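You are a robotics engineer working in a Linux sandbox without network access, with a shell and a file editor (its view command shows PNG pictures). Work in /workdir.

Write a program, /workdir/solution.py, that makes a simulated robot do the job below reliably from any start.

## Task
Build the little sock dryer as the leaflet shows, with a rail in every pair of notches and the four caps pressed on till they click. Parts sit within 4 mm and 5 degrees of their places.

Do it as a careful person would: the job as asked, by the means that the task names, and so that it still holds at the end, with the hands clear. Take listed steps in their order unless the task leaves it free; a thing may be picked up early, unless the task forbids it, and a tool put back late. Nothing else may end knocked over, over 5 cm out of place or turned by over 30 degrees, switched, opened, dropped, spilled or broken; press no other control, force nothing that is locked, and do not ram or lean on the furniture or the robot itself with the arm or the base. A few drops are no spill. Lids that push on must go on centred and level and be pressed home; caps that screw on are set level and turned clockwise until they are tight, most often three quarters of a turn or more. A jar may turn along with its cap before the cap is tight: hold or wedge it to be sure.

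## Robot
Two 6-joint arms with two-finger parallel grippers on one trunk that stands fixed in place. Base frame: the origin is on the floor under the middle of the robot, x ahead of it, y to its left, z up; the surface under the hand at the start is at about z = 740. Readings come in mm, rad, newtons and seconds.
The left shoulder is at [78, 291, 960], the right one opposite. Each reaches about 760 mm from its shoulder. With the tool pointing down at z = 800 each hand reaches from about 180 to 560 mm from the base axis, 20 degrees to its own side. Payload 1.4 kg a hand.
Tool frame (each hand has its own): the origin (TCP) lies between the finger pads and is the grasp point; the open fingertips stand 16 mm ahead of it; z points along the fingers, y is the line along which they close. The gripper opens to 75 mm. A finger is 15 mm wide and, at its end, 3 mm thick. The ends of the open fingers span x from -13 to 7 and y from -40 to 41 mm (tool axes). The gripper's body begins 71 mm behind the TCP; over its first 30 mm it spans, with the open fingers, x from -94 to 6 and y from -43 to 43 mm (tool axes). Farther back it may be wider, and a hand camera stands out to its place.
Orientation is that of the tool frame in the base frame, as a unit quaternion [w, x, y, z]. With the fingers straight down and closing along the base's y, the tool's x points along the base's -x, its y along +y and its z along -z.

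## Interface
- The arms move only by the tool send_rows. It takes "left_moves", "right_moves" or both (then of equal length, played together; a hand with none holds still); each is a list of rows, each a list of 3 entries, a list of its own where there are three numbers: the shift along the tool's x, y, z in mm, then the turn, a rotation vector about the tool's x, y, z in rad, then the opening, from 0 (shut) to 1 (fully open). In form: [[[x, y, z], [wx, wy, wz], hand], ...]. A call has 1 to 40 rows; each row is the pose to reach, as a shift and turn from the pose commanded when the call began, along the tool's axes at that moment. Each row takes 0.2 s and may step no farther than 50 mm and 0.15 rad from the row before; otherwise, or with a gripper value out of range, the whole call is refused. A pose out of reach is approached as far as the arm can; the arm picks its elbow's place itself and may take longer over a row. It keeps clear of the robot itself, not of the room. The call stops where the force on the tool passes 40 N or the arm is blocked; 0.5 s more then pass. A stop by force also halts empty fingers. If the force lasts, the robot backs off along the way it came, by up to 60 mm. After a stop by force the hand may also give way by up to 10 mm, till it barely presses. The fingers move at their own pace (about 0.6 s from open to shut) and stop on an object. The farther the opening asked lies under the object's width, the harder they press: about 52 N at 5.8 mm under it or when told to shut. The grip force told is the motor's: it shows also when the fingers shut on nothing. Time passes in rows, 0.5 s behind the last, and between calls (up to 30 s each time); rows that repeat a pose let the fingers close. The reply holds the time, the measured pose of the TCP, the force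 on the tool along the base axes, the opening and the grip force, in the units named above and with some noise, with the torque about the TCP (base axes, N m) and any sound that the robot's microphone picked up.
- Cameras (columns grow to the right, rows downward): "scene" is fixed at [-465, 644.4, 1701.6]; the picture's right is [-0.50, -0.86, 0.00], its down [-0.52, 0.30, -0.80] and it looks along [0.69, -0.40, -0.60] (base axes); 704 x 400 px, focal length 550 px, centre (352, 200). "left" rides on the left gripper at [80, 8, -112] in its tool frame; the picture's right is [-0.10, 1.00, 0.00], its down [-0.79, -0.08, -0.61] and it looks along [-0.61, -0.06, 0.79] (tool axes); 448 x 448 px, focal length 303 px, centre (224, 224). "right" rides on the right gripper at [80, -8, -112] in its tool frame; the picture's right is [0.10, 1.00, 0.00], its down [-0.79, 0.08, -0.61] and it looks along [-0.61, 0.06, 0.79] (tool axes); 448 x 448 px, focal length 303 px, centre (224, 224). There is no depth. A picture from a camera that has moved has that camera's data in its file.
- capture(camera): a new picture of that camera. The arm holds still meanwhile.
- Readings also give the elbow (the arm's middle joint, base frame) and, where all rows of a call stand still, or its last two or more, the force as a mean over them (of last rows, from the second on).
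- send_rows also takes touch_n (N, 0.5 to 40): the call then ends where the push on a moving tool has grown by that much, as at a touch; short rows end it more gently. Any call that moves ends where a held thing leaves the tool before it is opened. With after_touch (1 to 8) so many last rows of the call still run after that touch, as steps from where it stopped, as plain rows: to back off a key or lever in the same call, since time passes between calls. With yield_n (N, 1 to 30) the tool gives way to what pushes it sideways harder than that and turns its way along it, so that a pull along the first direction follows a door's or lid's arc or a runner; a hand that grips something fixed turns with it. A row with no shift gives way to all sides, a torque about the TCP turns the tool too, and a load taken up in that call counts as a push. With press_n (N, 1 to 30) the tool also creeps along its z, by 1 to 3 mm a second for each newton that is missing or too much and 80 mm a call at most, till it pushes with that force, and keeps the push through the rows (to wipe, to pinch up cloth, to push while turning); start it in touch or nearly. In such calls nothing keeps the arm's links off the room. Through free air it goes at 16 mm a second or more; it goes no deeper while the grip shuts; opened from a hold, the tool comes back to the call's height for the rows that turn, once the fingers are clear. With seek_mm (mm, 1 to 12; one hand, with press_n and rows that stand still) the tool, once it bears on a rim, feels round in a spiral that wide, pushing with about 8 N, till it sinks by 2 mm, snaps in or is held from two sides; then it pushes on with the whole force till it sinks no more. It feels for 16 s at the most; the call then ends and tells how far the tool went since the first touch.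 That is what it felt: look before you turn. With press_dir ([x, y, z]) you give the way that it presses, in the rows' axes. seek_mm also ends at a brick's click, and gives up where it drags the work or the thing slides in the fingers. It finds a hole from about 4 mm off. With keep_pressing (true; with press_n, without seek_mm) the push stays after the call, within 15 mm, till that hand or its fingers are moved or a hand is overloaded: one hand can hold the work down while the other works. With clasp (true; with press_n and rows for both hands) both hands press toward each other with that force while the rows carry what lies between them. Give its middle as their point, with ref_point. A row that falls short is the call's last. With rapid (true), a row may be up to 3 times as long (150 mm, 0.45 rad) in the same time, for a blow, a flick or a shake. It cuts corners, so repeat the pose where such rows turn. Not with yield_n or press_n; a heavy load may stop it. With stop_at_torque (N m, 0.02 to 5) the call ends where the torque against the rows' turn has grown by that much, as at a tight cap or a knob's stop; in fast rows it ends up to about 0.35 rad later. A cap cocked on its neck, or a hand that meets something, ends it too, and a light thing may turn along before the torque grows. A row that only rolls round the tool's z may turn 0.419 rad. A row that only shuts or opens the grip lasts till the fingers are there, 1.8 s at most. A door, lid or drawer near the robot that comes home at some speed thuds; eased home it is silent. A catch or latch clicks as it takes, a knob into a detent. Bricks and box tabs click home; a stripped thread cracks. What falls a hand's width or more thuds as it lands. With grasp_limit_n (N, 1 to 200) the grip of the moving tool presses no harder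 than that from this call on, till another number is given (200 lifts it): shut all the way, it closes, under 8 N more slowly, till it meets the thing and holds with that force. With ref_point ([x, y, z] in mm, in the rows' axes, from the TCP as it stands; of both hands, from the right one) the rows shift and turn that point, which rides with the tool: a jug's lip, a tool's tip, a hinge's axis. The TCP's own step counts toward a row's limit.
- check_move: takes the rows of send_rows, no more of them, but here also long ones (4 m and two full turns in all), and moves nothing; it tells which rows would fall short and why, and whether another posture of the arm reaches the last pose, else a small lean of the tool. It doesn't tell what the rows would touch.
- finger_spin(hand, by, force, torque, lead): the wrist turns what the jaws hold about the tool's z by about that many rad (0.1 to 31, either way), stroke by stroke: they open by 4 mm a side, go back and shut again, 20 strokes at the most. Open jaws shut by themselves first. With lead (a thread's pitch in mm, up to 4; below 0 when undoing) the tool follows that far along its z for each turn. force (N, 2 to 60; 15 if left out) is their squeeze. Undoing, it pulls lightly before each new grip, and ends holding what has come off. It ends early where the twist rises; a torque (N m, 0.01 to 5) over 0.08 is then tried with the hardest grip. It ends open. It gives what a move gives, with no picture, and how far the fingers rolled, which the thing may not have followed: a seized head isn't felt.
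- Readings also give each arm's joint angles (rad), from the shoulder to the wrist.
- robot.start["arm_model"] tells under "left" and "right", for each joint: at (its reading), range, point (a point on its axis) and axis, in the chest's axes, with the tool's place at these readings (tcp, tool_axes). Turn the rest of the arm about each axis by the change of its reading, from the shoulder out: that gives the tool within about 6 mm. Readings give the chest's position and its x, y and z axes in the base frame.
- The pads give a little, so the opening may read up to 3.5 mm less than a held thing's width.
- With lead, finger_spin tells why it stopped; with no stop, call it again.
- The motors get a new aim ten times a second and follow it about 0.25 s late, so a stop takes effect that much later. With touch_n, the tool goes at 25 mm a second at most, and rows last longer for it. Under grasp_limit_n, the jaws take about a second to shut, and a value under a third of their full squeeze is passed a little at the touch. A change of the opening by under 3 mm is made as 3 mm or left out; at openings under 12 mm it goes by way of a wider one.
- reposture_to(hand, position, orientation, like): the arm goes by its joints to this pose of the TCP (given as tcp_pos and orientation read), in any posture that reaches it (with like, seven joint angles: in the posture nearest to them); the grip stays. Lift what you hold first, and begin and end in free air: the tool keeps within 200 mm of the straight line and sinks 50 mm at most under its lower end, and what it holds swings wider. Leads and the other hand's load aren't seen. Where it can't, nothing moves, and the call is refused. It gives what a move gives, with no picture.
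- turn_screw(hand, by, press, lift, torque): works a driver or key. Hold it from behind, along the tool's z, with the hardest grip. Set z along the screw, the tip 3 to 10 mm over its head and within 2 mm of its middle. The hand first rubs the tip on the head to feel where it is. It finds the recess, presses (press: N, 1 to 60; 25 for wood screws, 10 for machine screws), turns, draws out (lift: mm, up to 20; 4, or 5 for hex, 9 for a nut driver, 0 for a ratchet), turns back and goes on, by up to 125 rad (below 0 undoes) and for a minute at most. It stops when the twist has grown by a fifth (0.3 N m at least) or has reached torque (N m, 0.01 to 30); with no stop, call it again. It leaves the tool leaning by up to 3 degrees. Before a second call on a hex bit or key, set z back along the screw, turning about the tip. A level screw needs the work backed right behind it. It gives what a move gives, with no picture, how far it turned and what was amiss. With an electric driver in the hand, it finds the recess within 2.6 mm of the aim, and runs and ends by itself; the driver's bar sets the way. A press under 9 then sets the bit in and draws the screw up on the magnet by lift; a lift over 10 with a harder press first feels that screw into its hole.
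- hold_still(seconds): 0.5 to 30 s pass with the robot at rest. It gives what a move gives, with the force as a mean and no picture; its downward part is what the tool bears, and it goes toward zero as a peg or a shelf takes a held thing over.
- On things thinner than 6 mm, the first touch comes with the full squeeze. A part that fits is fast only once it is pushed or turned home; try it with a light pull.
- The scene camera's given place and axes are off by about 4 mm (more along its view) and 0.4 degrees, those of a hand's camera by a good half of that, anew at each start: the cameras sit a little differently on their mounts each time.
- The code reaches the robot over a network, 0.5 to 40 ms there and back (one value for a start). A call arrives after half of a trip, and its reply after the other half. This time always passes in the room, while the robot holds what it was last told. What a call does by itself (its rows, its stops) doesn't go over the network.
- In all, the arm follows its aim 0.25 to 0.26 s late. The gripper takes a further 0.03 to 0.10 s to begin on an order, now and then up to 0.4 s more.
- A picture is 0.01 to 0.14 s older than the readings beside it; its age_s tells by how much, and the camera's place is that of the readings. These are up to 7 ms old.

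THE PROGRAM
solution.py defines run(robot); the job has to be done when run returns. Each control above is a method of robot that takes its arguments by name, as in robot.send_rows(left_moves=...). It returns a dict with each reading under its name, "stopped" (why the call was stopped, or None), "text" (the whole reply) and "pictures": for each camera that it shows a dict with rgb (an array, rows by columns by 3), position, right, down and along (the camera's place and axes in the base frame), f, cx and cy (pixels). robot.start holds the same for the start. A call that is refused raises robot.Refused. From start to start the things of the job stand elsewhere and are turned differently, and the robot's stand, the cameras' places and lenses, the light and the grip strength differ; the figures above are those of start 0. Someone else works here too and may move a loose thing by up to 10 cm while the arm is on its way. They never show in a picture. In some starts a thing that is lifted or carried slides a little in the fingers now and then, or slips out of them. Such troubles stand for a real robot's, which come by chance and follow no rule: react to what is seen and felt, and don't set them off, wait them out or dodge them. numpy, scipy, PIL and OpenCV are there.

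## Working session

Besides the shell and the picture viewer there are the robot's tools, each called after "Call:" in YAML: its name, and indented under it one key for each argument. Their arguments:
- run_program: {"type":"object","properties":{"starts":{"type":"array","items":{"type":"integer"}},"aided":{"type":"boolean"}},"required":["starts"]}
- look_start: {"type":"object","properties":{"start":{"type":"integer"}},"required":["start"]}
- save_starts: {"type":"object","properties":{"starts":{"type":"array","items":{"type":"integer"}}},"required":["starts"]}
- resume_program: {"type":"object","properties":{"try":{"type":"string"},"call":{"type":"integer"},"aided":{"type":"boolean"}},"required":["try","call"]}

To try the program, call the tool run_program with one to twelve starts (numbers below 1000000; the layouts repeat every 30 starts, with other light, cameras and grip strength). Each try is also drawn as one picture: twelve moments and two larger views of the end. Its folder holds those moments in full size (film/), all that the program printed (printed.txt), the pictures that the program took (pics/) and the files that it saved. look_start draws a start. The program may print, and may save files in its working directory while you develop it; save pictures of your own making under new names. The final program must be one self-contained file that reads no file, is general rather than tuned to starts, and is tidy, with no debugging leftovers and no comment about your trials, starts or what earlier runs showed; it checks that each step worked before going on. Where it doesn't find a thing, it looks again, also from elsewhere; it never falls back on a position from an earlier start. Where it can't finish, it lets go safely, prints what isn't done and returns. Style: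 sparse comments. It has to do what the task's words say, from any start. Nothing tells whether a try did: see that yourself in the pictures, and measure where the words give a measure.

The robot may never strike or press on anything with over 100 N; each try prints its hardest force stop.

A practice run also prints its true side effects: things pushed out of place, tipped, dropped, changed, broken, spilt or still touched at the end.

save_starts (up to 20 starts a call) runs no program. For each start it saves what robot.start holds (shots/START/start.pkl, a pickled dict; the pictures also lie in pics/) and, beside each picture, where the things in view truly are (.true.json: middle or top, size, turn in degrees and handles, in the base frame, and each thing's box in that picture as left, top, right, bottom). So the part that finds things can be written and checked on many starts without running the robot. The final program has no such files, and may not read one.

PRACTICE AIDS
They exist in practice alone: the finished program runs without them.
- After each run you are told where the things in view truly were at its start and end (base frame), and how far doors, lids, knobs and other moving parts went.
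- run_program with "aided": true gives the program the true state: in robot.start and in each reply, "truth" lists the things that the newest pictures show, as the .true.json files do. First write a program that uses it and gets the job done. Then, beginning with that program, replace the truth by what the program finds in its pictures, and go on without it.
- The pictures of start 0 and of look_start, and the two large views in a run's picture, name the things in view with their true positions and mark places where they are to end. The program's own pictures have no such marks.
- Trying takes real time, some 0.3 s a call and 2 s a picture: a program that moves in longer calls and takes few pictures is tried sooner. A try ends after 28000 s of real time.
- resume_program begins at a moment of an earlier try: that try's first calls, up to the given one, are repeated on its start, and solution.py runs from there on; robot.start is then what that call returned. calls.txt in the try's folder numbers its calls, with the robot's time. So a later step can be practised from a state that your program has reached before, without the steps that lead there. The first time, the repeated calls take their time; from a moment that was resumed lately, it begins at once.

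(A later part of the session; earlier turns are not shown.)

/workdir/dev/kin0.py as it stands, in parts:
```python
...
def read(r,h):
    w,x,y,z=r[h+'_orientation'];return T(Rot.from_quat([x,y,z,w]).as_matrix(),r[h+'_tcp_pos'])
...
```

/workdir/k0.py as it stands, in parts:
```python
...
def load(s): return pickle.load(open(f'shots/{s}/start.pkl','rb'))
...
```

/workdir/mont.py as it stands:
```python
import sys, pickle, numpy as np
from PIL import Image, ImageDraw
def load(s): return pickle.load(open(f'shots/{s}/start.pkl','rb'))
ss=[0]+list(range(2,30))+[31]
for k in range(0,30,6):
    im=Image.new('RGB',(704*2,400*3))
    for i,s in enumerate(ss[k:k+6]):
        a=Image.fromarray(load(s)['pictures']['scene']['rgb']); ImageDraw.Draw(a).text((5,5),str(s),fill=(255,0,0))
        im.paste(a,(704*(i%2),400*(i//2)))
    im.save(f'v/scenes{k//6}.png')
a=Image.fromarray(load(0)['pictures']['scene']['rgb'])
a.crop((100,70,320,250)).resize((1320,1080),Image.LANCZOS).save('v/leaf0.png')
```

View /workdir/start0/pics/000_scene.png

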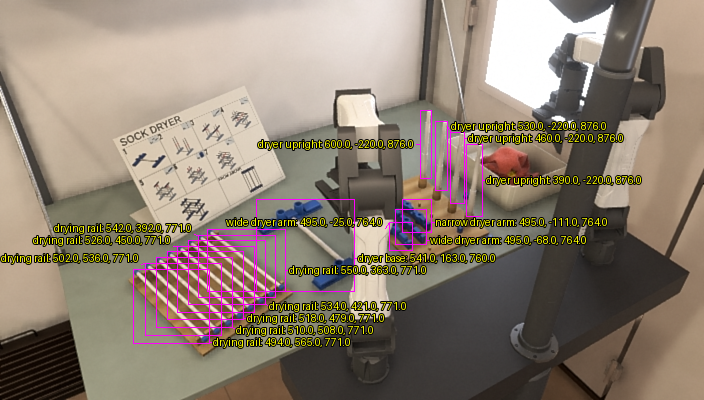

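```bash
cd /workdir; cat dev/mont.py; ls runs/007_start0 runs/007_start0/pics | head -80; cat dev/cal0.py; cat dev/c2.py; cat dev/c3.py
```

```text
import sys,glob,os
from PIL import Image, ImageDraw
def mont(files,out,cols=4,sc=1,crop=None):
    ims=[Image.open(f).convert('RGB') for f in files]
    if crop: ims=[i.crop(crop) for i in ims]
    ims=[i.resize((int(i.width*sc),int(i.height*sc)),Image.LANCZOS) for i in ims]
    w=max(i.width for i in ims);h=max(i.height for i in ims)
    M=Image.new('RGB',(w*min(cols,len(ims)),h*((len(ims)+cols-1)//cols)))
    for k,(i,f) in enumerate(zip(ims,files)):
        ImageDraw.Draw(i).text((3,3),os.path.basename(f)[:-4],fill=(255,0,0));M.paste(i,(w*(k%cols),h*(k//cols)))
    M.save(out)
if __name__=='__main__':
    run=glob.glob('/workdir/runs/%03d_*'%int(sys.argv[1]))
    run=[r for r in run if len(run)==1 or r.endswith('start'+os.environ.get('S',''))][0]
    cols=int(sys.argv[2]);sc=float(sys.argv[3])
    fs=[]
    for n in sys.argv[4:]:
        if '-' in n:
            a,b=map(int,n.split('-'));fs+=[f for f in sorted(glob.glob(run+'/pics/*.png')) if a<=int(os.path.basename(f).split('_')[0])<=b]
        else: fs+=sorted(glob.glob(run+'/pics/%03d_*.png'%int(n)))
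    crop=tuple(map(int,os.environ['CROP'].split(','))) if 'CROP' in os.environ else None
    mont(fs,'/workdir/v/m.png',cols,sc,crop)
runs/007_start0:
calls.txt
film
film.png
log.pkl
pics
printed.txt
solution.py

runs/007_start0/pics:
000_left.json
000_left.png
000_right.json
000_right.png
000_scene.json
000_scene.png
006_left.json
006_left.png
008_left.json
008_left.png
011_left.json
011_left.png
013_left.json
013_left.png
016_left.json
016_left.png
018_left.json
018_left.png
021_left.json
021_left.png
023_left.json
023_left.png
027_left.json
027_left.png
030_left.json
030_left.png
033_left.json
033_left.png
042_right.json
042_right.png
044_right.json
044_right.png
048_right.json
048_right.png
051_right.json
051_right.png
058_right.json
058_right.png
060_right.json
060_right.png
066_left.json
066_left.png
068_left.json
068_left.png
070_left.json
070_left.png
077_right.json
077_right.png
080_right.json
080_right.png
081_left.json
081_left.png
083_right.json
083_right.png
086_right.json
086_right.png
087_scene.json
087_scene.png
089_left.json
089_left.png
090_right.json
090_right.png
for f in ('kin0','geo0','models0'): exec(open(f'/workdir/dev/{f}.py').read())
from PIL import Image
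def twist(d): return T(Rot.from_rotvec(d[3:]).as_matrix(),d[:3])
inv=np.linalg.inv
def gripmask(v):
    I=v.rgb.astype(float);dark=(I.max(2)<95)&(I.max(2)-I.min(2)<22)
    dark=ndimage.binary_opening(dark,iterations=2);lab,_=ndimage.label(dark)
    m=np.isin(lab,[l for l in np.unique(lab[-5]) if l]);return ndimage.binary_dilation(ndimage.binary_fill_holes(m),iterations=4)
def overlay(v,cam,objs,sc=3):
    im=cv2.resize(v.rgb,None,fx=sc,fy=sc,interpolation=cv2.INTER_CUBIC);ci=inv(cam);scene=[(ci@M,sh) for M,sh in objs]
    for M,sh in scene:
        i,n,sil=edges(v,M,sh,scene)
        for p,s_ in zip((v.px(xf(M,sh.P[i]))+.5)*sc-.5,sil): cv2.circle(im,(int(p[0]*4),int(p[1]*4)),4,(255,0,0) if s_ else (255,255,0),-1,cv2.LINE_AA,2)
    return im
def coarse(v,cam,objs,sig=(8,.05),N=3000):
    rng=np.random.default_rng(0);best=cam
    for lev,(k,bl) in enumerate(((1,5),(.4,3),(.15,1.5),(.06,1))):
        ci=inv(best);scene=[(ci@M,sh) for M,sh in objs];C=[];Nn=[]
        for M,sh in scene:
            i,n,sil=edges(v,M,sh,scene);m=sil&(sh.colour[i]==BLUE);C.append(xf(M,sh.P[i[m]]));Nn.append(n[m])
        C=np.concatenate(C);Nn=np.concatenate(Nn);j=rng.permutation(len(C))[:250];C=C[j];Nn=Nn[j]
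        b=cv2.GaussianBlur(v.blue,(0,0),bl);D=rng.normal(size=(N,6))*np.r_[[sig[0]]*3,[sig[1]]*3]*k;D[0]=0
        P=np.einsum('hij,pj->hpi',Rot.from_rotvec(D[:,3:]).as_matrix(),C)+D[:,None,:3];uv=v.px(P)
        sc=(v.at(b,uv-Nn*bl)-v.at(b,uv+Nn*bl)).mean(1);best=best@inv(twist(D[sc.argmax()]))
    return best
def assoc(v,cam,objs,R):
    ci=inv(cam);scene=[(ci@M,sh) for M,sh in objs];out=[]
    for k,(M,sh) in enumerate(scene):
        i,n,sil=edges(v,M,sh,scene);uv=v.px(xf(M,sh.P[i]))
        if hasattr(v,'mask') and len(i):
            m=~v.mask[uv[:,1].astype(int),uv[:,0].astype(int)];i,n,sil,uv=i[m],n[m],sil[m],uv[m]
        if not len(i): continue
        d,g=search(v,uv,n,R,sh.colour[i],sil);m=g>.45
        out.append((k,i[m],n[m],(uv+d[:,None]*n)[m],sil[m]))
    return out
def resid(v,cam,objs,As):
    ci=inv(cam);return np.concatenate([((v.px(xf(ci@objs[k][0],objs[k][1].P[i]))-q)*n).sum(1) for k,i,n,q,s in As])
def fitcam(v,cam,objs,Rs=(8,6,4,3,2,2)):
    for R in Rs:
        As=assoc(v,cam,objs,R);r=resid(v,cam,objs,As);h=np.r_[[.01]*3,[1e-5]*3]
        J=np.array([(resid(v,cam@twist(np.eye(6)[j]*h),objs,As)-r)/h[j] for j in range(6)]).T;d=np.zeros(6)
        for it in range(6):
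            w=1/(1+((r+J@d)/(R/4))**2);d=-np.linalg.solve(J.T@(J*w[:,None])+np.diag([.01]*3+[400]*3),J.T@(w*r))
        cam=cam@twist(d)
    r=r+J@d;return cam,len(r),np.median(np.abs(r))
def pics(run):
    return [x for x in pickle.load(open(f'/workdir/runs/{run}/log.pkl','rb')) if x[0]=='pic']
exec(open('/workdir/dev/cal0.py').read())
import json
def bundle(views,cams,build,g,names,Rs,sig=3.):
    g=dict(g);g0=dict(g);m=len(names)
    for R in Rs:
        objs=build(g,None);alt=[build({**g,k:g[k]+.01},objs) for k in names];Js=[];rs=[];n=len(views)
        for vi,v in enumerate(views):
            cam=cams[vi];As=assoc(v,cam,objs,R);r=resid(v,cam,objs,As);h=np.r_[[.01]*3,[1e-5]*3]
            J=np.zeros((len(r),m+1+6*n))
            for j in range(6): J[:,m+1+6*vi+j]=(resid(v,cam@twist(np.eye(6)[j]*h),objs,As)-r)/h[j]
            for j in range(m): J[:,j]=(resid(v,cam,alt[j],As)-r)/.01
            J[:,m]=np.concatenate([a[4] for a in As])*0
            Js.append(J);rs.append(r)
        J=np.vstack(Js);r=np.concatenate(rs);d=np.zeros(J.shape[1]);Pp=np.diag([1/sig**2]*m+[1]+([.01]*3+[400]*3)*n)
        for it in range(6):
            w=1/(1+((r+J@d)/(R/5))**2);H=J.T@(J*w[:,None])+Pp;d=-np.linalg.solve(H,J.T@(w*r))
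        for j,k in enumerate(names): g[k]+=d[j]
        for vi in range(n): cams[vi]=cams[vi]@twist(d[m+1+6*vi:m+7+6*vi])
    print('med',np.median(np.abs(r+J@d)),len(r));sd=np.sqrt(np.diag(np.linalg.inv(H)))*.4
    print(', '.join('%s=%.2f(%.2f)'%(k,g[k],s) for k,s in zip(names,sd)));return g
if __name__=='__main__':
    P=pics('007_start0');views=[];cams=[]
    def build(g,like): return [(T(Rz(np.radians(9)),[541,163,740]),base_shape({**g,'fx':149-g['pw']},like and like[0][1]))]
    for x in P[:8]:
        v=View(x[5]['pictures'][x[1]]);v.mask=gripmask(v);views.append(v);cams.append(coarse(v,v.M,build(G,None)))
    g=bundle(views,cams,build,G,'pw pt pr by bw bl bh br cw cl ch cr sy sr sh si tr tz'.split(),(8,8,6,6,4,4,3,3,2,2,2))
    for v,cam in zip(views,cams): print((inv(v.M)@cam)[:3,3],np.degrees(rv((inv(v.M)@cam)[:3,:3])))
    ims=[overlay(v,c,build(g,None))[:900] for v,c in zip(views,cams)]
    Image.fromarray(np.hstack([np.vstack([ims[1][:450],ims[2][100:850]]),np.vstack([ims[6][100:700,200:700],ims[4][100:700,500:1000]])])).save('/workdir/v/m.png')
exec(open('/workdir/dev/c2.py').read().split("if __name__")[0])
def build(g,like):
    L=lambda k:like and like[k][1]
    o=[(T(Rz(np.radians(g['byaw'])),[g['bx'],g['by0'],740]),base_shape(g,L(0))),(T(np.eye(3),[495,-220,740]),board_shape(g,L(1)))]
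    w=arm_shape(g,1,L(2));o+=[(T(np.eye(3),[495,y,g['az']]),w) for y in (-25,-68)]+[(T(np.eye(3),[495,-111,g['az']]),arm_shape(g,0,L(4)))]
    u=upright_shape(g,L(5));o+=[(T(np.eye(3),[x,-220,751]),u) for x in (390,460,530,600)]
    Tr=T(Rz(np.radians(g['tyaw'])),[g['trx'],g['try_'],740]);o.append((Tr,tray_shape(g,L(9))));r=rail_shape(g,L(10))
    return o+[(Tr@T(np.eye(3),[0,30*k-105,g['rz']-740]),r) for k in range(8)]
if __name__=='__main__':
    P=pics('007_start0');views=[];cams=[];objs=build(G,None);print([len(o[1].P) for o in objs])
    for i,x in enumerate(P):
        if x[2] in('hand','',): continue
        v=View(x[5]['pictures'][x[1]]);v.mask=gripmask(v);v.x=x;views.append(v)
        c=v.M@twist(np.r_[-5,-1,2,np.radians([.8,2.5,-1.3])]) if x[1]=='left' else v.M
        c=coarse(v,c,objs,(5,.02) if x[1]=='left' else (8,.04));c,n,e=fitcam(v,c,objs);cams.append(c)
        print(i,x[1],x[2],n,round(e,2),(inv(v.M)@c)[:3,3],np.degrees(rv((inv(v.M)@c)[:3,:3])))
    pickle.dump((views,cams),open('/workdir/dev/c3.pkl','wb'))
    ims=[overlay(v,c,objs,2)[:700] for v,c in zip(views,cams)]
    Image.fromarray(np.vstack([np.hstack([ims[8],ims[11]]),np.hstack([ims[16],ims[17]])])).save('/workdir/v/m.png')
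```

```bash
cd /workdir; python3 dev/mont.py 007 6 0.7 0-200 2>&1 | tail -3; ls -la v/m.png
```

```text
-rw-r--r-- 1 agent agent 4621291 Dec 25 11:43 v/m.png
```

View /workdir/v/m.png

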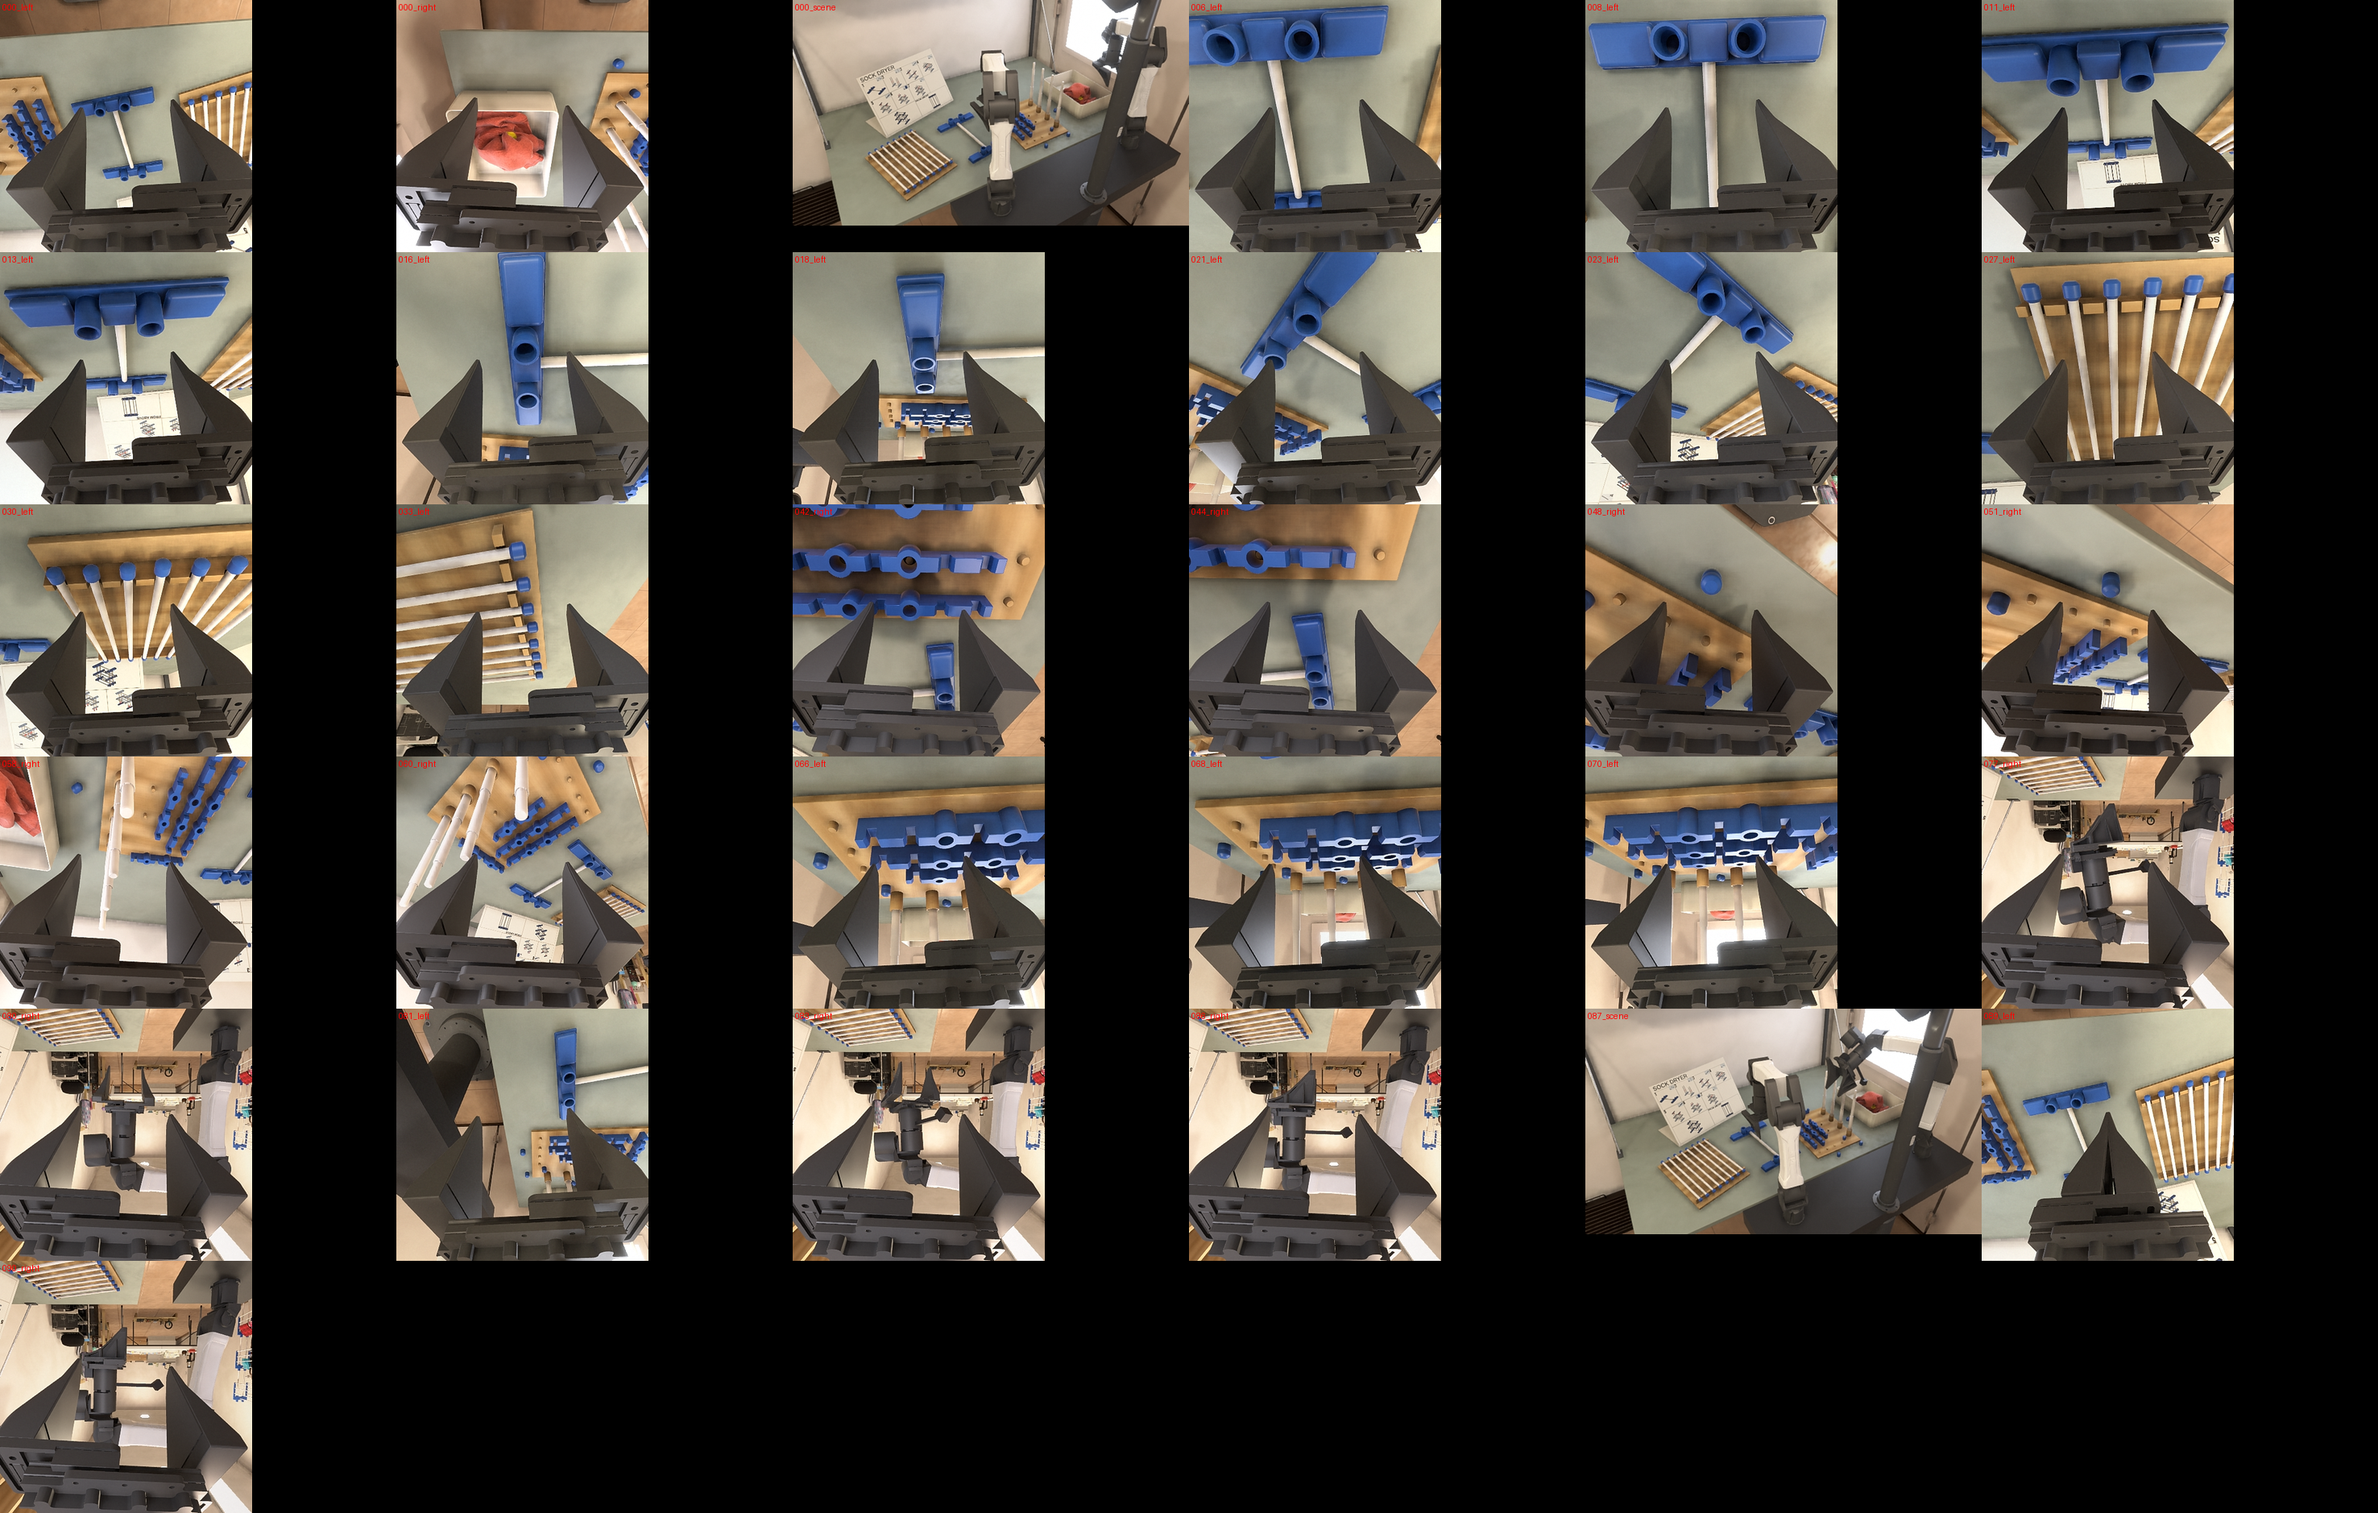

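View /workdir/v/leaf8.png

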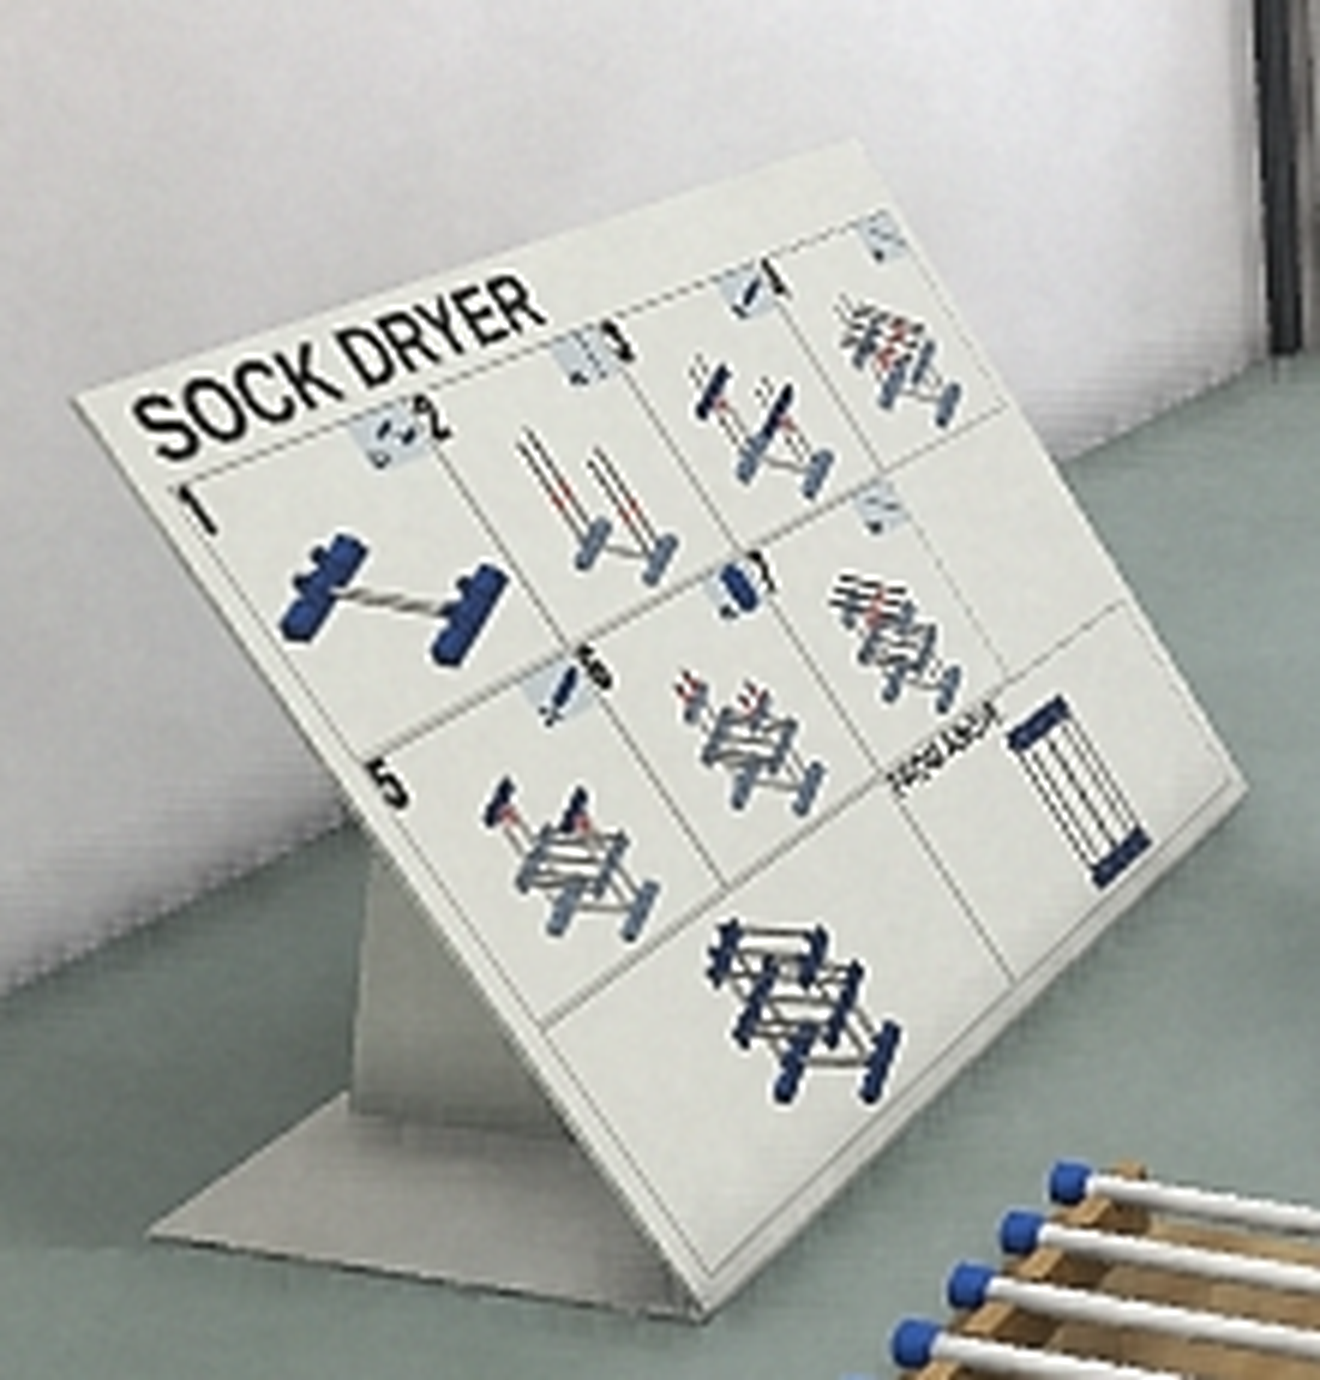

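```bash
cd /workdir; cat > dev/lay.py <<'E'
import json,glob,pickle,numpy as np
def truth(n):
    out={}
    for f in glob.glob(f'/workdir/shots/{n}/pics/*.true.json'):
        d=json.load(open(f)); d=d if isinstance(d,list) else d.get('things',d)
        for t in d: out[(t['name'],tuple(t.get('middle',t.get('top'))))]=t
    return list(out.values())
if __name__=='__main__':
    print(open(glob.glob('/workdir/shots/0/pics/*right*.true.json')[0]).read()[:600])
    for n in [0]+list(range(2,30))+[31]:
        T=truth(n);s=pickle.load(open(f'/workdir/shots/{n}/start.pkl','rb'))
        g=lambda k:[t for t in T if k in t['name']]
        b=g('base');u=np.array([t['middle'] for t in g('upright')]);r=np.array([t['middle'] for t in g('rail')])
        print(n,'base',b[0]['middle'],b[0].get('turn'),'up',u.mean(0).round(),len(u),'rail',r.mean(0).round(),len(r),'chest',s['chest position'],'L',np.round(s['left_tcp_pos']),'R',np.round(s['right_tcp_pos']))
s=pickle.load(open('/workdir/shots/0/start.pkl','rb'));p=s['pictures']['scene']
if __name__=='__main__':
  for z in (870,893):
    for uv in [(281,358),(610,217),(688,260),(534,345),(372,368),(600,255)]:
        d=np.array(p['along'])+np.array(p['right'])*(uv[0]-352)/550+np.array(p['down'])*(uv[1]-200)/550
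        print(z,uv,(p['position']+d*(z-p['position'][2])/d[2]).round())
E
python3 dev/lay.py
```

```text
{"time_s": 0.0, "things": [{"name": "dryer base", "centre": [541.0, 163.0, 760.0], "size": [298.0, 200.0, 40.0], "yaw": 9.0, "tilt": 0, "foot_top_z": [740.0, 780.0]}, {"name": "drying rail", "centre": [494.0, 565.0, 771.0], "size": [302.0, 13.0, 13.0], "yaw": 16.0, "tilt": 0, "foot_top_z": [764.0, 777.0]}, {"name": "drying rail", "centre": [502.0, 536.0, 771.0], "size": [302.0, 13.0, 13.0], "yaw": 16.0, "tilt": 0, "foot_top_z": [764.0, 777.0]}, {"name": "drying rail", "centre": [510.0, 508.0, 771.0], "size": [302.0, 13.0, 13.0], "yaw": 16.0, "tilt": 0, "foot_top_z": [764.0, 777.0]}, {"name": "Traceback (most recent call last):
  File "/workdir/dev/lay.py", line 11, in <module>
    T=truth(n);s=pickle.load(open(f'/workdir/shots/{n}/start.pkl','rb'))
  File "/workdir/dev/lay.py", line 6, in truth
    for t in d: out[(t['name'],tuple(t.get('middle',t.get('top'))))]=t
                               ~~~~~^^^^^^^^^^^^^^^^^^^^^^^^^^^^^^
TypeError: 'NoneType' object is not iterable
```

```bash
cd /workdir; sed -i "s/t.get('middle',t.get('top'))/t['centre']/; s/'middle'/'centre'/g; s/'turn'/'yaw'/; /print(open/d; s/,'chest'.*$/,np.round(s['chest position']),np.round(s['left_tcp_pos']),np.round(s['right_tcp_pos']))/" dev/lay.py; python3 dev/lay.py | sed 's/\.0\b//g; s/\. / /g; s/\.\]/]/g; s/  */ /g'
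```

```text
0 base [541, 163, 760] 9 up [ 495 -220 876] 4 rail [522 464 771] 8 [ 0 -0 960] [286 175 997] [ 287 -431 994]
2 base [623, 6, 760] 1 up [ 545 -370 876] 4 rail [545 368 771] 8 [ -0 -0 960] [ 270 454 1024] [ 258 -473 995]
3 base [472, 146, 760] -85 up [ 395 -270 876] 4 rail [420 490 771] 8 [ -0 0 960] [327 226 997] [266 -73 997]
4 base [494, 122, 760] -88 up [ 395 -270 876] 4 rail [433 547 771] 8 [ -0 -0 960] [237 491 996] [ 287 -431 996]
5 base [598, 38, 760] 2 up [ 545 -370 876] 4 rail [518 344 771] 8 [ -0 0 960] [275 443 994] [ 249 -480 995]
6 base [589, 72, 760] 96 up [ 495 -320 876] 4 rail [498 430 771] 8 [ -0 -0 960] [307 128 998] [ 266 -458 1024]
7 base [488, 109, 760] -24 up [ 445 -320 876] 4 rail [436 502 771] 8 [ -0 -0 960] [ 295 159 1018] [263 -65 998]
8 base [486, 63, 760] -78 up [ 447 -368 876] 4 rail [436 442 771] 8 [ -0 -0 960] [288 164 998] [ 259 -93 1023]
9 base [518, 142, 760] 85 up [ 445 -270 876] 4 rail [435 508 771] 8 [ 0 -0 960] [293 165 996] [ 287 -432 994]
10 base [591, 13, 760] 179 up [ 545 -370 876] 4 rail [530 347 771] 8 [ 0 -0 960] [272 450 996] [ 254 -475 995]
11 base [508, 167, 760] 84 up [ 445 -270 876] 4 rail [480 497 771] 8 [ -0 -0 960] [320 235 997] [ 288 -429 994]
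12 base [534, 86, 760] 90 up [ 495 -320 876] 4 rail [541 449 771] 8 [ 0 0 960] [250 473 994] [263 -66 998]
13 base [488, 152, 760] -86 up [ 445 -270 876] 4 rail [440 507 771] 8 [ 0 -0 960] [238 489 994] [ 285 -433 1002]
14 base [452, 43, 760] -69 up [ 395 -370 876] 4 rail [440 370 771] 8 [ 0 -0 960] [277 439 996] [ 283 -178 997]
15 base [546, 12, 760] -100 up [ 513 -419 876] 4 rail [522 400 771] 8 [ -0 -0 960] [310 119 998] [ 248 -475 1026]
16 base [538, 38, 760] -88 up [ 445 -370 876] 4 rail [418 375 771] 8 [ 0 0 960] [277 443 993] [ 245 -478 1002]
17 base [478, 196, 760] -88 up [ 445 -220 876] 4 rail [430 551 771] 8 [ 0 0 960] [327 220 997] [ 297 -400 995]
18 base [504, 157, 760] 108 up [ 445 -270 876] 4 rail [495 511 771] 8 [ -0 0 960] [326 225 998] [ 286 -430 995]
19 base [546, 148, 760] -179 up [ 495 -270 876] 4 rail [522 423 771] 8 [ -0 0 960] [ 246 477 1032] [ 274 -442 995]
20 base [490, 88, 760] -17 up [ 445 -320 876] 4 rail [445 468 771] 8 [ 0 -0 960] [291 163 998] [ 271 -452 996]
21 base [547, 142, 760] 174 up [ 495 -270 876] 4 rail [530 521 771] 8 [ 0 0 960] [236 493 994] [ 287 -428 995]
22 base [560, 105, 760] -75 up [ 495 -320 876] 4 rail [496 511 771] 8 [ -0 0 960] [329 219 998] [ 281 -435 994]
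23 base [558, 96, 760] -86 up [ 495 -320 876] 4 rail [494 512 771] 8 [ 0 0 960] [328 223 997] [265 -64 998]
24 base [495, 102, 760] 164 up [ 445 -270 876] 4 rail [458 439 771] 8 [ -0 0 960] [298 154 997] [ 272 -445 999]
25 base [485, 57, 760] 104 up [ 445 -370 876] 4 rail [482 401 771] 8 [ 0 -0 960] [313 120 998] [ 308 -124 998]
26 base [476, 124, 760] 164 up [ 445 -270 876] 4 rail [422 517 771] 8 [ 0 -0 960] [295 156 997] [ 282 -436 994]
27 base [541, 67, 760] -85 up [ 445 -370 876] 4 rail [484 400 771] 8 [ -0 -0 960] [ 270 447 1019] [ 252 -472 994]
28 base [480, 138, 760] -81 up [ 395 -270 876] 4 rail [399 457 771] 8 [ 0 -0 960] [ 277 190 1022] [ 282 -435 1000]
29 base [508, 170, 760] 7 up [ 457 -272 876] 4 rail [477 497 771] 8 [ -0 0 960] [ 275 194 1019] [267 -49 998]
31 base [497, 45, 760] -87 up [ 480 -370 876] 3 rail [456 385 771] 8 [ 0 -0 960] [300 141 998] [ 309 -120 998]
870 (281, 358) [149 437 870]
870 (610, 217) [ 125 -427 870]
870 (688, 260) [ -65 -449 870]
870 (534, 345) [-63 16 870]
870 (372, 368) [ 46 304 870]
870 (600, 255) [ 44 -294 870]
893 (281, 358) [132 442 893]
893 (610, 217) [ 108 -397 893]
893 (688, 260) [ -76 -419 893]
893 (534, 345) [-74 33 893]
893 (372, 368) [ 32 314 893]
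893 (600, 255) [ 30 -268 893]
```

```bash
cd /workdir; rm -f k0.py mont.py; cat > src/a_kin.py <<'E'
"""Builds the little sock dryer with two soft arms and their hand cameras. Units: mm, rad, N."""
import cv2
import numpy as np
from scipy import ndimage
from scipy.spatial.transform import Rotation

PI = np.pi
DEG = PI / 180
RNG = np.random.default_rng(1)
TABLE = 740.0


# ---------------------------------------------------------------- poses (4 x 4, stackable)

def shift(x=0.0, y=0.0, z=0.0):
    x, y, z = np.broadcast_arrays(x, y, z)
    m = np.zeros(x.shape + (4, 4)) + np.eye(4)
    m[..., 0, 3], m[..., 1, 3], m[..., 2, 3] = x, y, z
    return m


def shift_by(v):
    return shift(*np.moveaxis(np.asarray(v, float), -1, 0))


def rot(axis, angle):
    c, s = np.cos(angle), np.sin(angle)
    i, j = (axis + 1) % 3, (axis + 2) % 3
    m = np.zeros(np.shape(angle) + (4, 4)) + np.eye(4)
    m[..., i, i], m[..., i, j], m[..., j, i], m[..., j, j] = c, -s, s, c
    return m


def inv(m):
    out = np.zeros(m.shape) + np.eye(4)
    out[..., :3, :3] = np.swapaxes(m[..., :3, :3], -1, -2)
    out[..., :3, 3] = -(out[..., :3, :3] @ m[..., :3, 3:])[..., 0]
    return out


def apply(m, points):
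    points = np.asarray(points, float)
    if points.ndim == 1:
        return m[..., :3, :3] @ points + m[..., :3, 3]
    return points @ np.swapaxes(m[..., :3, :3], -1, -2) + m[..., None, :3, 3]


def twist(d):
    d = np.asarray(d, float)
    m = shift_by(d[..., :3])
    m[..., :3, :3] = Rotation.from_rotvec(d[..., 3:].reshape(-1, 3)).as_matrix().reshape(d.shape[:-1] + (3, 3))
    return m


def untwist(m):
    turn = Rotation.from_matrix(m[..., :3, :3].reshape(-1, 3, 3)).as_rotvec().reshape(m.shape[:-2] + (3,))
    return np.concatenate([m[..., :3, 3], turn], -1)


def adjoint(m):
    r = m[:3, :3]
    return np.block([[r, np.cross(m[:3, 3], r.T).T], [np.zeros((3, 3)), r]])


def norm(v):
    return np.linalg.norm(v, axis=-1)


def unit(v):
    return v / np.maximum(norm(v), 1e-9)[..., None]


def heading(m):
    return np.arctan2(m[..., 1, 0], m[..., 0, 0])


def wrap(angle, period=2 * PI):
    return (angle + period / 2) % period - period / 2


# ---------------------------------------------------------------- arm kinematics

HANDS = ("left", "right")
OTHER = {"left": "right", "right": "left"}
SIDE = {"left": 1, "right": -1}
ROOT = {hand: np.array([60.0, 300.0 * SIDE[hand], 960.0]) for hand in HANDS}
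LINKS = [shift(), shift(20), shift(z=264), shift(245, 0, 60), shift(z=-74), shift()]
AXES = [2, 1, 1, 1, 0, 2]
DOWN = rot(1, PI)
FLANGE = DOWN @ shift(44, 0, 166.3)
LOWEST = np.array([-2.5, -1.536, -1.536, -3.107, -1.536, -2.059])
HIGHEST = np.array([2.5, 2.059, 1.484, -0.035, 1.536, 2.059])


def frames(hand, q):
    """The six link frames and the tool frame."""
    frame, out = shift(*ROOT[hand]), []
    for j in range(6):
        frame = frame @ LINKS[j] @ rot(AXES[j], q[..., j])
        out.append(frame)
    return np.stack(out + [frame @ FLANGE], -3)


def fk(hand, q):
    return frames(hand, q)[..., 6, :, :]


def ik(hand, tool, margin=0.0):
    """Joint angles for tool poses; NaN where out of reach."""
    wrist = tool @ inv(FLANGE)
    w = wrist[..., :3, 3] - ROOT[hand]
    yaw = np.arctan2(w[..., 1], w[..., 0])
    r = rot(2, -yaw) @ wrist
    pitch = wrap(np.arctan2(r[..., 0, 2], r[..., 2, 2]) + PI / 4) - PI / 4
    x = np.hypot(w[..., 0], w[..., 1]) - 20 + 74 * np.sin(pitch)
    z = w[..., 2] + 74 * np.cos(pitch)
    upper, fore = 264, np.hypot(245, 60)
    cos = (x * x + z * z - upper ** 2 - fore ** 2) / (2 * upper * fore)
    bend = np.arccos(np.clip(cos, -1, 1))
    shoulder = np.arctan2(x, z) - np.arctan2(fore * np.sin(bend), upper + fore * np.cos(bend))
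    elbow = bend - np.arctan2(245, 60)
    q = np.stack([yaw, shoulder, elbow, pitch - shoulder - elbow,
                  np.arcsin(np.clip(-r[..., 1, 2], -1, 1)), np.arctan2(r[..., 1, 0], r[..., 1, 1])], -1)
    good = (np.abs(cos) < 1) & (bend > 4 * margin) & ((q > LOWEST + margin) & (q < HIGHEST - margin)).all(-1)
    return np.where(good[..., None], q, np.nan)


def jacobian(hand, q, point=None):
    f = frames(hand, q)
    axes = np.stack([f[..., j, :3, AXES[j]] for j in range(6)], -2)
    point = f[..., 6, :3, 3] if point is None else point
    lever = np.asarray(point)[..., None, :] - f[..., :6, :3, 3]
    return np.swapaxes(np.concatenate([np.cross(axes, lever), axes], -1), -1, -2)


def reachable(q):
    return ~np.isnan(q).any(-1)
E
cat > src/b_space.py <<'E'
# ---------------------------------------------------------------- collisions and paths

def beads(start, end, radius, count):
    return np.c_[np.linspace(start, end, count), np.full(count, radius)]


class Cluster:
    """Balls (x, y, z, radius) that ride on one of the arm's frames."""

    def __init__(self, frame, *balls):
        self.frame = frame
        self.balls = np.vstack(balls).astype(float)
        self.centre = (self.balls[:, :3].min(0) + self.balls[:, :3].max(0)) / 2
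        self.radius = (norm(self.balls[:, :3] - self.centre) + self.balls[:, 3]).max()


# x, z and radius of the balls that fill one finger
FINGER = np.array([(4, 14, 2), (0, 14, 2), (-4, 14, 2), (4, 9, 2.3), (-2, 9, 2.3), (-8, 9, 2.3), (4, 3, 2.8), (-4, 3, 2.8),
                   (-12, 3, 2.8), (3, -5, 3.7), (-7, -5, 3.7), (-18, -5, 3.7), (2, -15, 5), (-11, -15, 5), (-24, -15, 5),
                   (0, -27, 7), (-17, -27, 7), (-35, -27, 7), (-2, -42, 9), (-21, -42, 9), (-40, -41, 9), (-56, -45, 8),
                   (-4, -59, 12), (-28, -59, 12), (-50, -59, 12), (-70, -58, 11), (-86, -61, 9)])


def arm_clusters(hand, gap):
    side = SIDE[hand]
    fingers = [Cluster(6, np.c_[FINGER[:, 0], s * (gap / 2 + FINGER[:, 2]), FINGER[:, 1:]]) for s in (-1, 1)]
    body = Cluster(6, *[beads((-80, y, -84), (-8, y, -84), 19, 4) for y in (-29, 0, 29)])
    camera = Cluster(6, beads((-10, 0, -125), (70, 7 * side, -119), 7, 6), [84, 8 * side, -117, 19])
    wrist = Cluster(6, beads((-44, 0, -115), (-44, 0, -170), 31, 3))
    motors = Cluster(3, [0, 0, 0, 44], beads((45, 0, -30), (62, 0, -74), 38, 2))
    fore = Cluster(2, beads((60, 0, 55), (215, 0, 60), 36, 5), [0, 0, 0, 50])
    upper = Cluster(1, beads((0, 0, 50), (0, 0, 220), 42, 5))
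    return fingers + [body, camera, wrist, motors, fore, upper]


def block(x0, x1, y0, y1, z0, z1, rounding=0.0):
    """A rounded box as (pose, half sizes of its core, rounding)."""
    low, high = np.array([x0, y0, z0], float), np.array([x1, y1, z1], float)
    return shift_by((low + high) / 2), np.maximum((high - low) / 2 - rounding, 0), rounding


def moved(pose, blocks):
    return [(pose @ m, half, rounding) for m, half, rounding in blocks]


def arm_blocks(hand, q, gap, extra=()):
    f = frames(hand, q)
    camera = 8 * SIDE[hand]
    out = moved(f[1], [block(-42, 42, -42, 42, -42, 306, 42)]) + moved(f[2], [block(-45, 285, -40, 40, -20, 100, 36)])
    out += moved(f[3], [block(-35, 95, -40, 40, -110, 38, 33)])
    out += moved(f[6], [block(-75, -13, -31, 31, -200, -90, 30), block(-96, 8, -45, 45, -102, -66, 5),
                        block(-10, 103, camera - 19, camera + 19, -136, -98, 18)])
    for x0, z0, z1, thick in ((-13, 0, 16, 5), (-28, -15, 0, 9), (-55, -38, -15, 16), (-94, -66, -38, 24)):
        out += moved(f[6], [block(x0, 7, y, y + thick, z0, z1, 2) for y in (gap / 2, -gap / 2 - thick)])
    return out + moved(f[6], extra)


ROBOT_BLOCKS = [block(-110, 160, -460, 460, 700, 868, 5), block(-110, -20, -45, 45, 800, 1800, 45)]
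ROBOT_BLOCKS += [block(10, 110, y - 50, y + 50, 800, 1010, 50) for y in (-300, 300)]


class Space:
    """Clearance of one arm, and of what it holds, from a set of rounded boxes."""
    HORIZON = 40.0

    def __init__(self, hand, blocks, gap=75.0, load=None):
        self.hand = hand
        self.clusters = arm_clusters(hand, gap)
        self.load = load
        blocks = ROBOT_BLOCKS + list(blocks)
        self.local = inv(np.array([b[0] for b in blocks]))
        self.half = np.array([b[1] for b in blocks])
        self.rounding = np.array([b[2] for b in blocks])

    def distance(self, cluster, poses, first=0):
        local, half, rounding = self.local[first:], self.half[first:], self.rounding[first:]
        centres = apply(local, apply(poses, cluster.centre[None])[:, 0])
        rough = norm(np.maximum(np.abs(centres) - half[:, None], 0)) - rounding[:, None] - cluster.radius
        b, n = np.nonzero(rough < self.HORIZON)
        out = np.full(len(poses), self.HORIZON)
        if len(n):
            beyond = np.abs(apply(local[b] @ poses[n], cluster.balls[:, :3])) - half[b, None]
            d = norm(np.maximum(beyond, 0)) + np.minimum(beyond.max(-1), 0) - cluster.balls[:, 3]
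            np.minimum.at(out, n, d.min(1) - rounding[b])
        return out

    def clearances(self, q):
        """Per configuration: the fingers', the rest of the arm's, and the load's clearance."""
        f = frames(self.hand, np.atleast_2d(q))
        d = [self.distance(c, f[:, c.frame], len(ROBOT_BLOCKS) * (c.frame < 3)) for c in self.clusters]
        load = np.full(len(f), self.HORIZON)
        if self.load is not None:
            load = self.distance(self.load, f[:, 6])
            points = apply(f[:, 6], self.load.balls[::3, :3])
            for c in self.clusters[-3:]:
                apart = norm(points[:, :, None] - apply(f[:, c.frame], c.balls[:, :3])[:, None]) - c.balls[:, 3]
                load = np.minimum(load, apart.min((1, 2)) - 10)
        return np.stack([np.minimum(d[0], d[1]), np.min(d[2:], 0), load], -1)

    def clearance(self, q):
        return self.clearances(q).min(-1)

    def stride(self, a, b):
        return np.abs(b - a) @ np.array([550, 550, 480, 330, 280, 170.0])

    def free(self, a, b, need):
        n = int(self.stride(a, b) / 22) + 2
        return (self.clearance(np.linspace(a, b, n)) >= need).all()

    def escape(self, q, need):
        """A short way from q to where the clearance is at least need, without getting closer to anything."""
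        have = np.minimum(self.clearances(q)[0], need)
        if have.min() >= need:
            return [q]
        tool = fk(self.hand, q)
        ways = unit(np.vstack([[0, 0, 1], -tool[:3, 2], [0, 0, 1] - tool[:3, 2], RNG.normal(size=(30, 3)) + [0, 0, 0.7]]))
        steps = np.arange(1, 21) * 7.0
        best, best_score = [q], have.min() - 20
        for way in ways:
            line = ik(self.hand, shift_by(steps[:, None] * way) @ tool, 0.02)
            line = line[:np.argmin(np.r_[reachable(line), False])]
            if len(line):
                d = self.clearances(line)
                count = np.argmin(np.r_[(d >= np.minimum(have - 0.7, 8)).all(1), False])
                score = np.minimum(d[:count].min(1), need) - steps[:count] / 50
                if count and score.max() > best_score:
                    best, best_score = [q] + list(line[:score.argmax() + 1]), score.max()
            if best_score > need - 1.5:
                break
        return best

    def path(self, start, goal, need=22.0):
        """Joint waypoints from start to goal, or None."""
        out, back = self.escape(start, need), self.escape(goal, need)[::-1]
        least = min(need, self.clearance(out[-1])[0], self.clearance(back[0])[0]) - 1
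        if self.free(start, goal, min(need, self.clearance([start, goal]).min() - 0.5)) and len(out + back) < 6:
            return [start, goal]
        for wanted in (least, min(least, 12)):
            middle = self.connect(out[-1], back[0], wanted)
            if middle:
                return out + middle[1:-1] + back
        return None

    def connect(self, start, goal, need):
        if self.free(start, goal, need):
            return [start, goal]
        trees = [([start], [-1]), ([goal], [-1])]
        for turn in range(500):
            centre = start + RNG.random() * (goal - start) + np.array([0, -0.35, -0.15, 0, 0, 0])
            aim = np.clip(centre + RNG.normal(size=6) * min(0.2 + turn / 150, 0.8), LOWEST + 0.08, HIGHEST - 0.08)
            for k in (turn % 2, 1 - turn % 2):
                nodes, parents = trees[k]
                near = int(np.argmin(self.stride(np.array(nodes), aim)))
                line = np.linspace(nodes[near], aim, int(self.stride(nodes[near], aim) / 22) + 2)
                count = np.argmin(np.r_[self.clearance(line) >= need, False])
                if count < min(3, len(line)):
                    break
                aim = line[count - 1]
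                nodes.append(aim)
                parents.append(near)
                if k != turn % 2 and count == len(line):
                    return self.shorten(self.branch(*trees[0])[::-1] + self.branch(*trees[1])[1:], need)
        return None

    @staticmethod
    def branch(nodes, parents):
        out, k = [], len(nodes) - 1
        while k >= 0:
            out.append(nodes[k])
            k = parents[k]
        return out

    def shorten(self, path, need):
        for _ in range(25):
            if len(path) < 3:
                break
            i, j = np.sort(RNG.choice(len(path) - 1, 2, replace=False))
            a, b = (path[k] + RNG.choice([end, RNG.random()]) * (path[k + 1] - path[k]) for k, end in ((i, 0), (j, 1)))
            if self.free(a, b, need):
                path = path[:i + 1] + [a, b] + path[j + 1:]
                path = [p for k, p in enumerate(path) if k == 0 or np.abs(p - path[k - 1]).max() > 1e-6]
        return path
E
cat > dev/lib.py <<'E'
import os,sys,glob,pickle,time
os.environ.setdefault('OMP_NUM_THREADS','1');os.environ.setdefault('OPENBLAS_NUM_THREADS','1')
for _f in sorted(glob.glob('/workdir/src/[a-y]_*.py')): exec(compile(open(_f).read(),_f,'exec'))
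np.set_printoptions(precision=2,suppress=True,linewidth=170)
E
cat > dev/gen_cal.py <<'E'
exec(open('/workdir/dev/lib.py').read())
W=[block(200,1100,-700,900,600,740),block(330,700,-260,20,740,800),block(375,615,-232,-208,740,1005),block(340,700,-640,-340,740,870),block(680,1100,100,800,740,1030),block(370,710,40,290,740,785),block(330,720,290,640,740,785)]
def mount(h):
    s=SIDE[h];m=shift(80,8*s,-112);u,_,v=np.linalg.svd(np.c_[[-.1*s,1,0],[-.79,-.08*s,-.61],[-.61,-.06*s,.79]]);m[:3,:3]=u@v;return m
park={'left':np.array([.9,-.4,.1,-.3,0,0]),'right':np.array([-.9,-.4,.1,-.3,0,0])}
s=pickle.load(open('/workdir/shots/0/start.pkl','rb'))
def ang(h,q):
    s=SIDE[h];return np.array([-s*q[0],q[1],q[3]-np.pi/2,q[4]-np.pi/2,s*(q[5]-np.pi/2),s*q[6]])
now={h:ang(h,s[h+'_joint angles']) for h in HANDS};plan=[]
def go(h,q,pic):
    sp=Space(h,W+arm_blocks(OTHER[h],now[OTHER[h]],75));p=sp.path(now[h],q,35)
    if p is None: print('nopath');return
    plan.append((h,p,pic));now[h]=q
t=time.time()
for h in HANDS:
    go(OTHER[h],park[OTHER[h]],0)
    tg={'left':[(412,143,760),(412,143,760),(670,183,760),(495,-50,770),(380,425,770)],'right':[(412,143,760),(495,-60,770),(495,-60,770),(440,-60,770)]}[h]
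    N=40000;c=np.array(tg)[RNG.integers(len(tg),size=N)]+RNG.normal(size=(N,3))*[20,20,0];d=RNG.uniform(150,300,N)
    R=rot(2,RNG.uniform(-PI,PI,N))@rot(1,RNG.uniform(0,1.2,N))@rot(2,RNG.uniform(-PI,PI,N))@DOWN
    ray=unit(np.array([-.35,0,1]));M=shift_by(c)@R@shift_by(-d[:,None]*ray-[80,0,-112])
    q=ik(h,M,.12);q=q[reachable(q)];sp=Space(h,W+arm_blocks(OTHER[h],now[OTHER[h]],75));q=q[sp.clearance(q)>=39][:1500]
    sel=[0];dist=norm(q-q[0])
    for k in range(44): sel.append(int(np.argsort(dist)[-RNG.integers(1,40)]));dist=np.minimum(dist,norm(q-q[sel[-1]]))
    q=list(q[sel]);print(h,np.min(q,0),np.max(q,0));k=0
    while q:
        a=q.pop(int(np.argmin(norm(np.array(q)-now[h]))));go(h,a,1);k+=1
        if k%9==0:
            for sg in (1,-1):
                b=a+sg*.04*RNG.choice([-1,1],6) if sg==1 else 2*a-b
                plan.append((h,[a,b,a],2))
print(len(plan),time.time()-t,sum(len(p[1]) for p in plan));pickle.dump(plan,open('/workdir/dev/calplan.pkl','wb'))
E
python3 dev/gen_cal.py
```

```text
left [-1.11 -0.73 -0.45 -1.69 -0.86 -1.89] [ 1.2   0.91  1.31 -0.18  1.05  1.89]
right [ 0.41 -0.08 -0.78 -2.13 -0.94 -1.92] [ 1.23  1.11  0.96 -0.18  0.71  1.92]
112 4.095028877258301 264
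```

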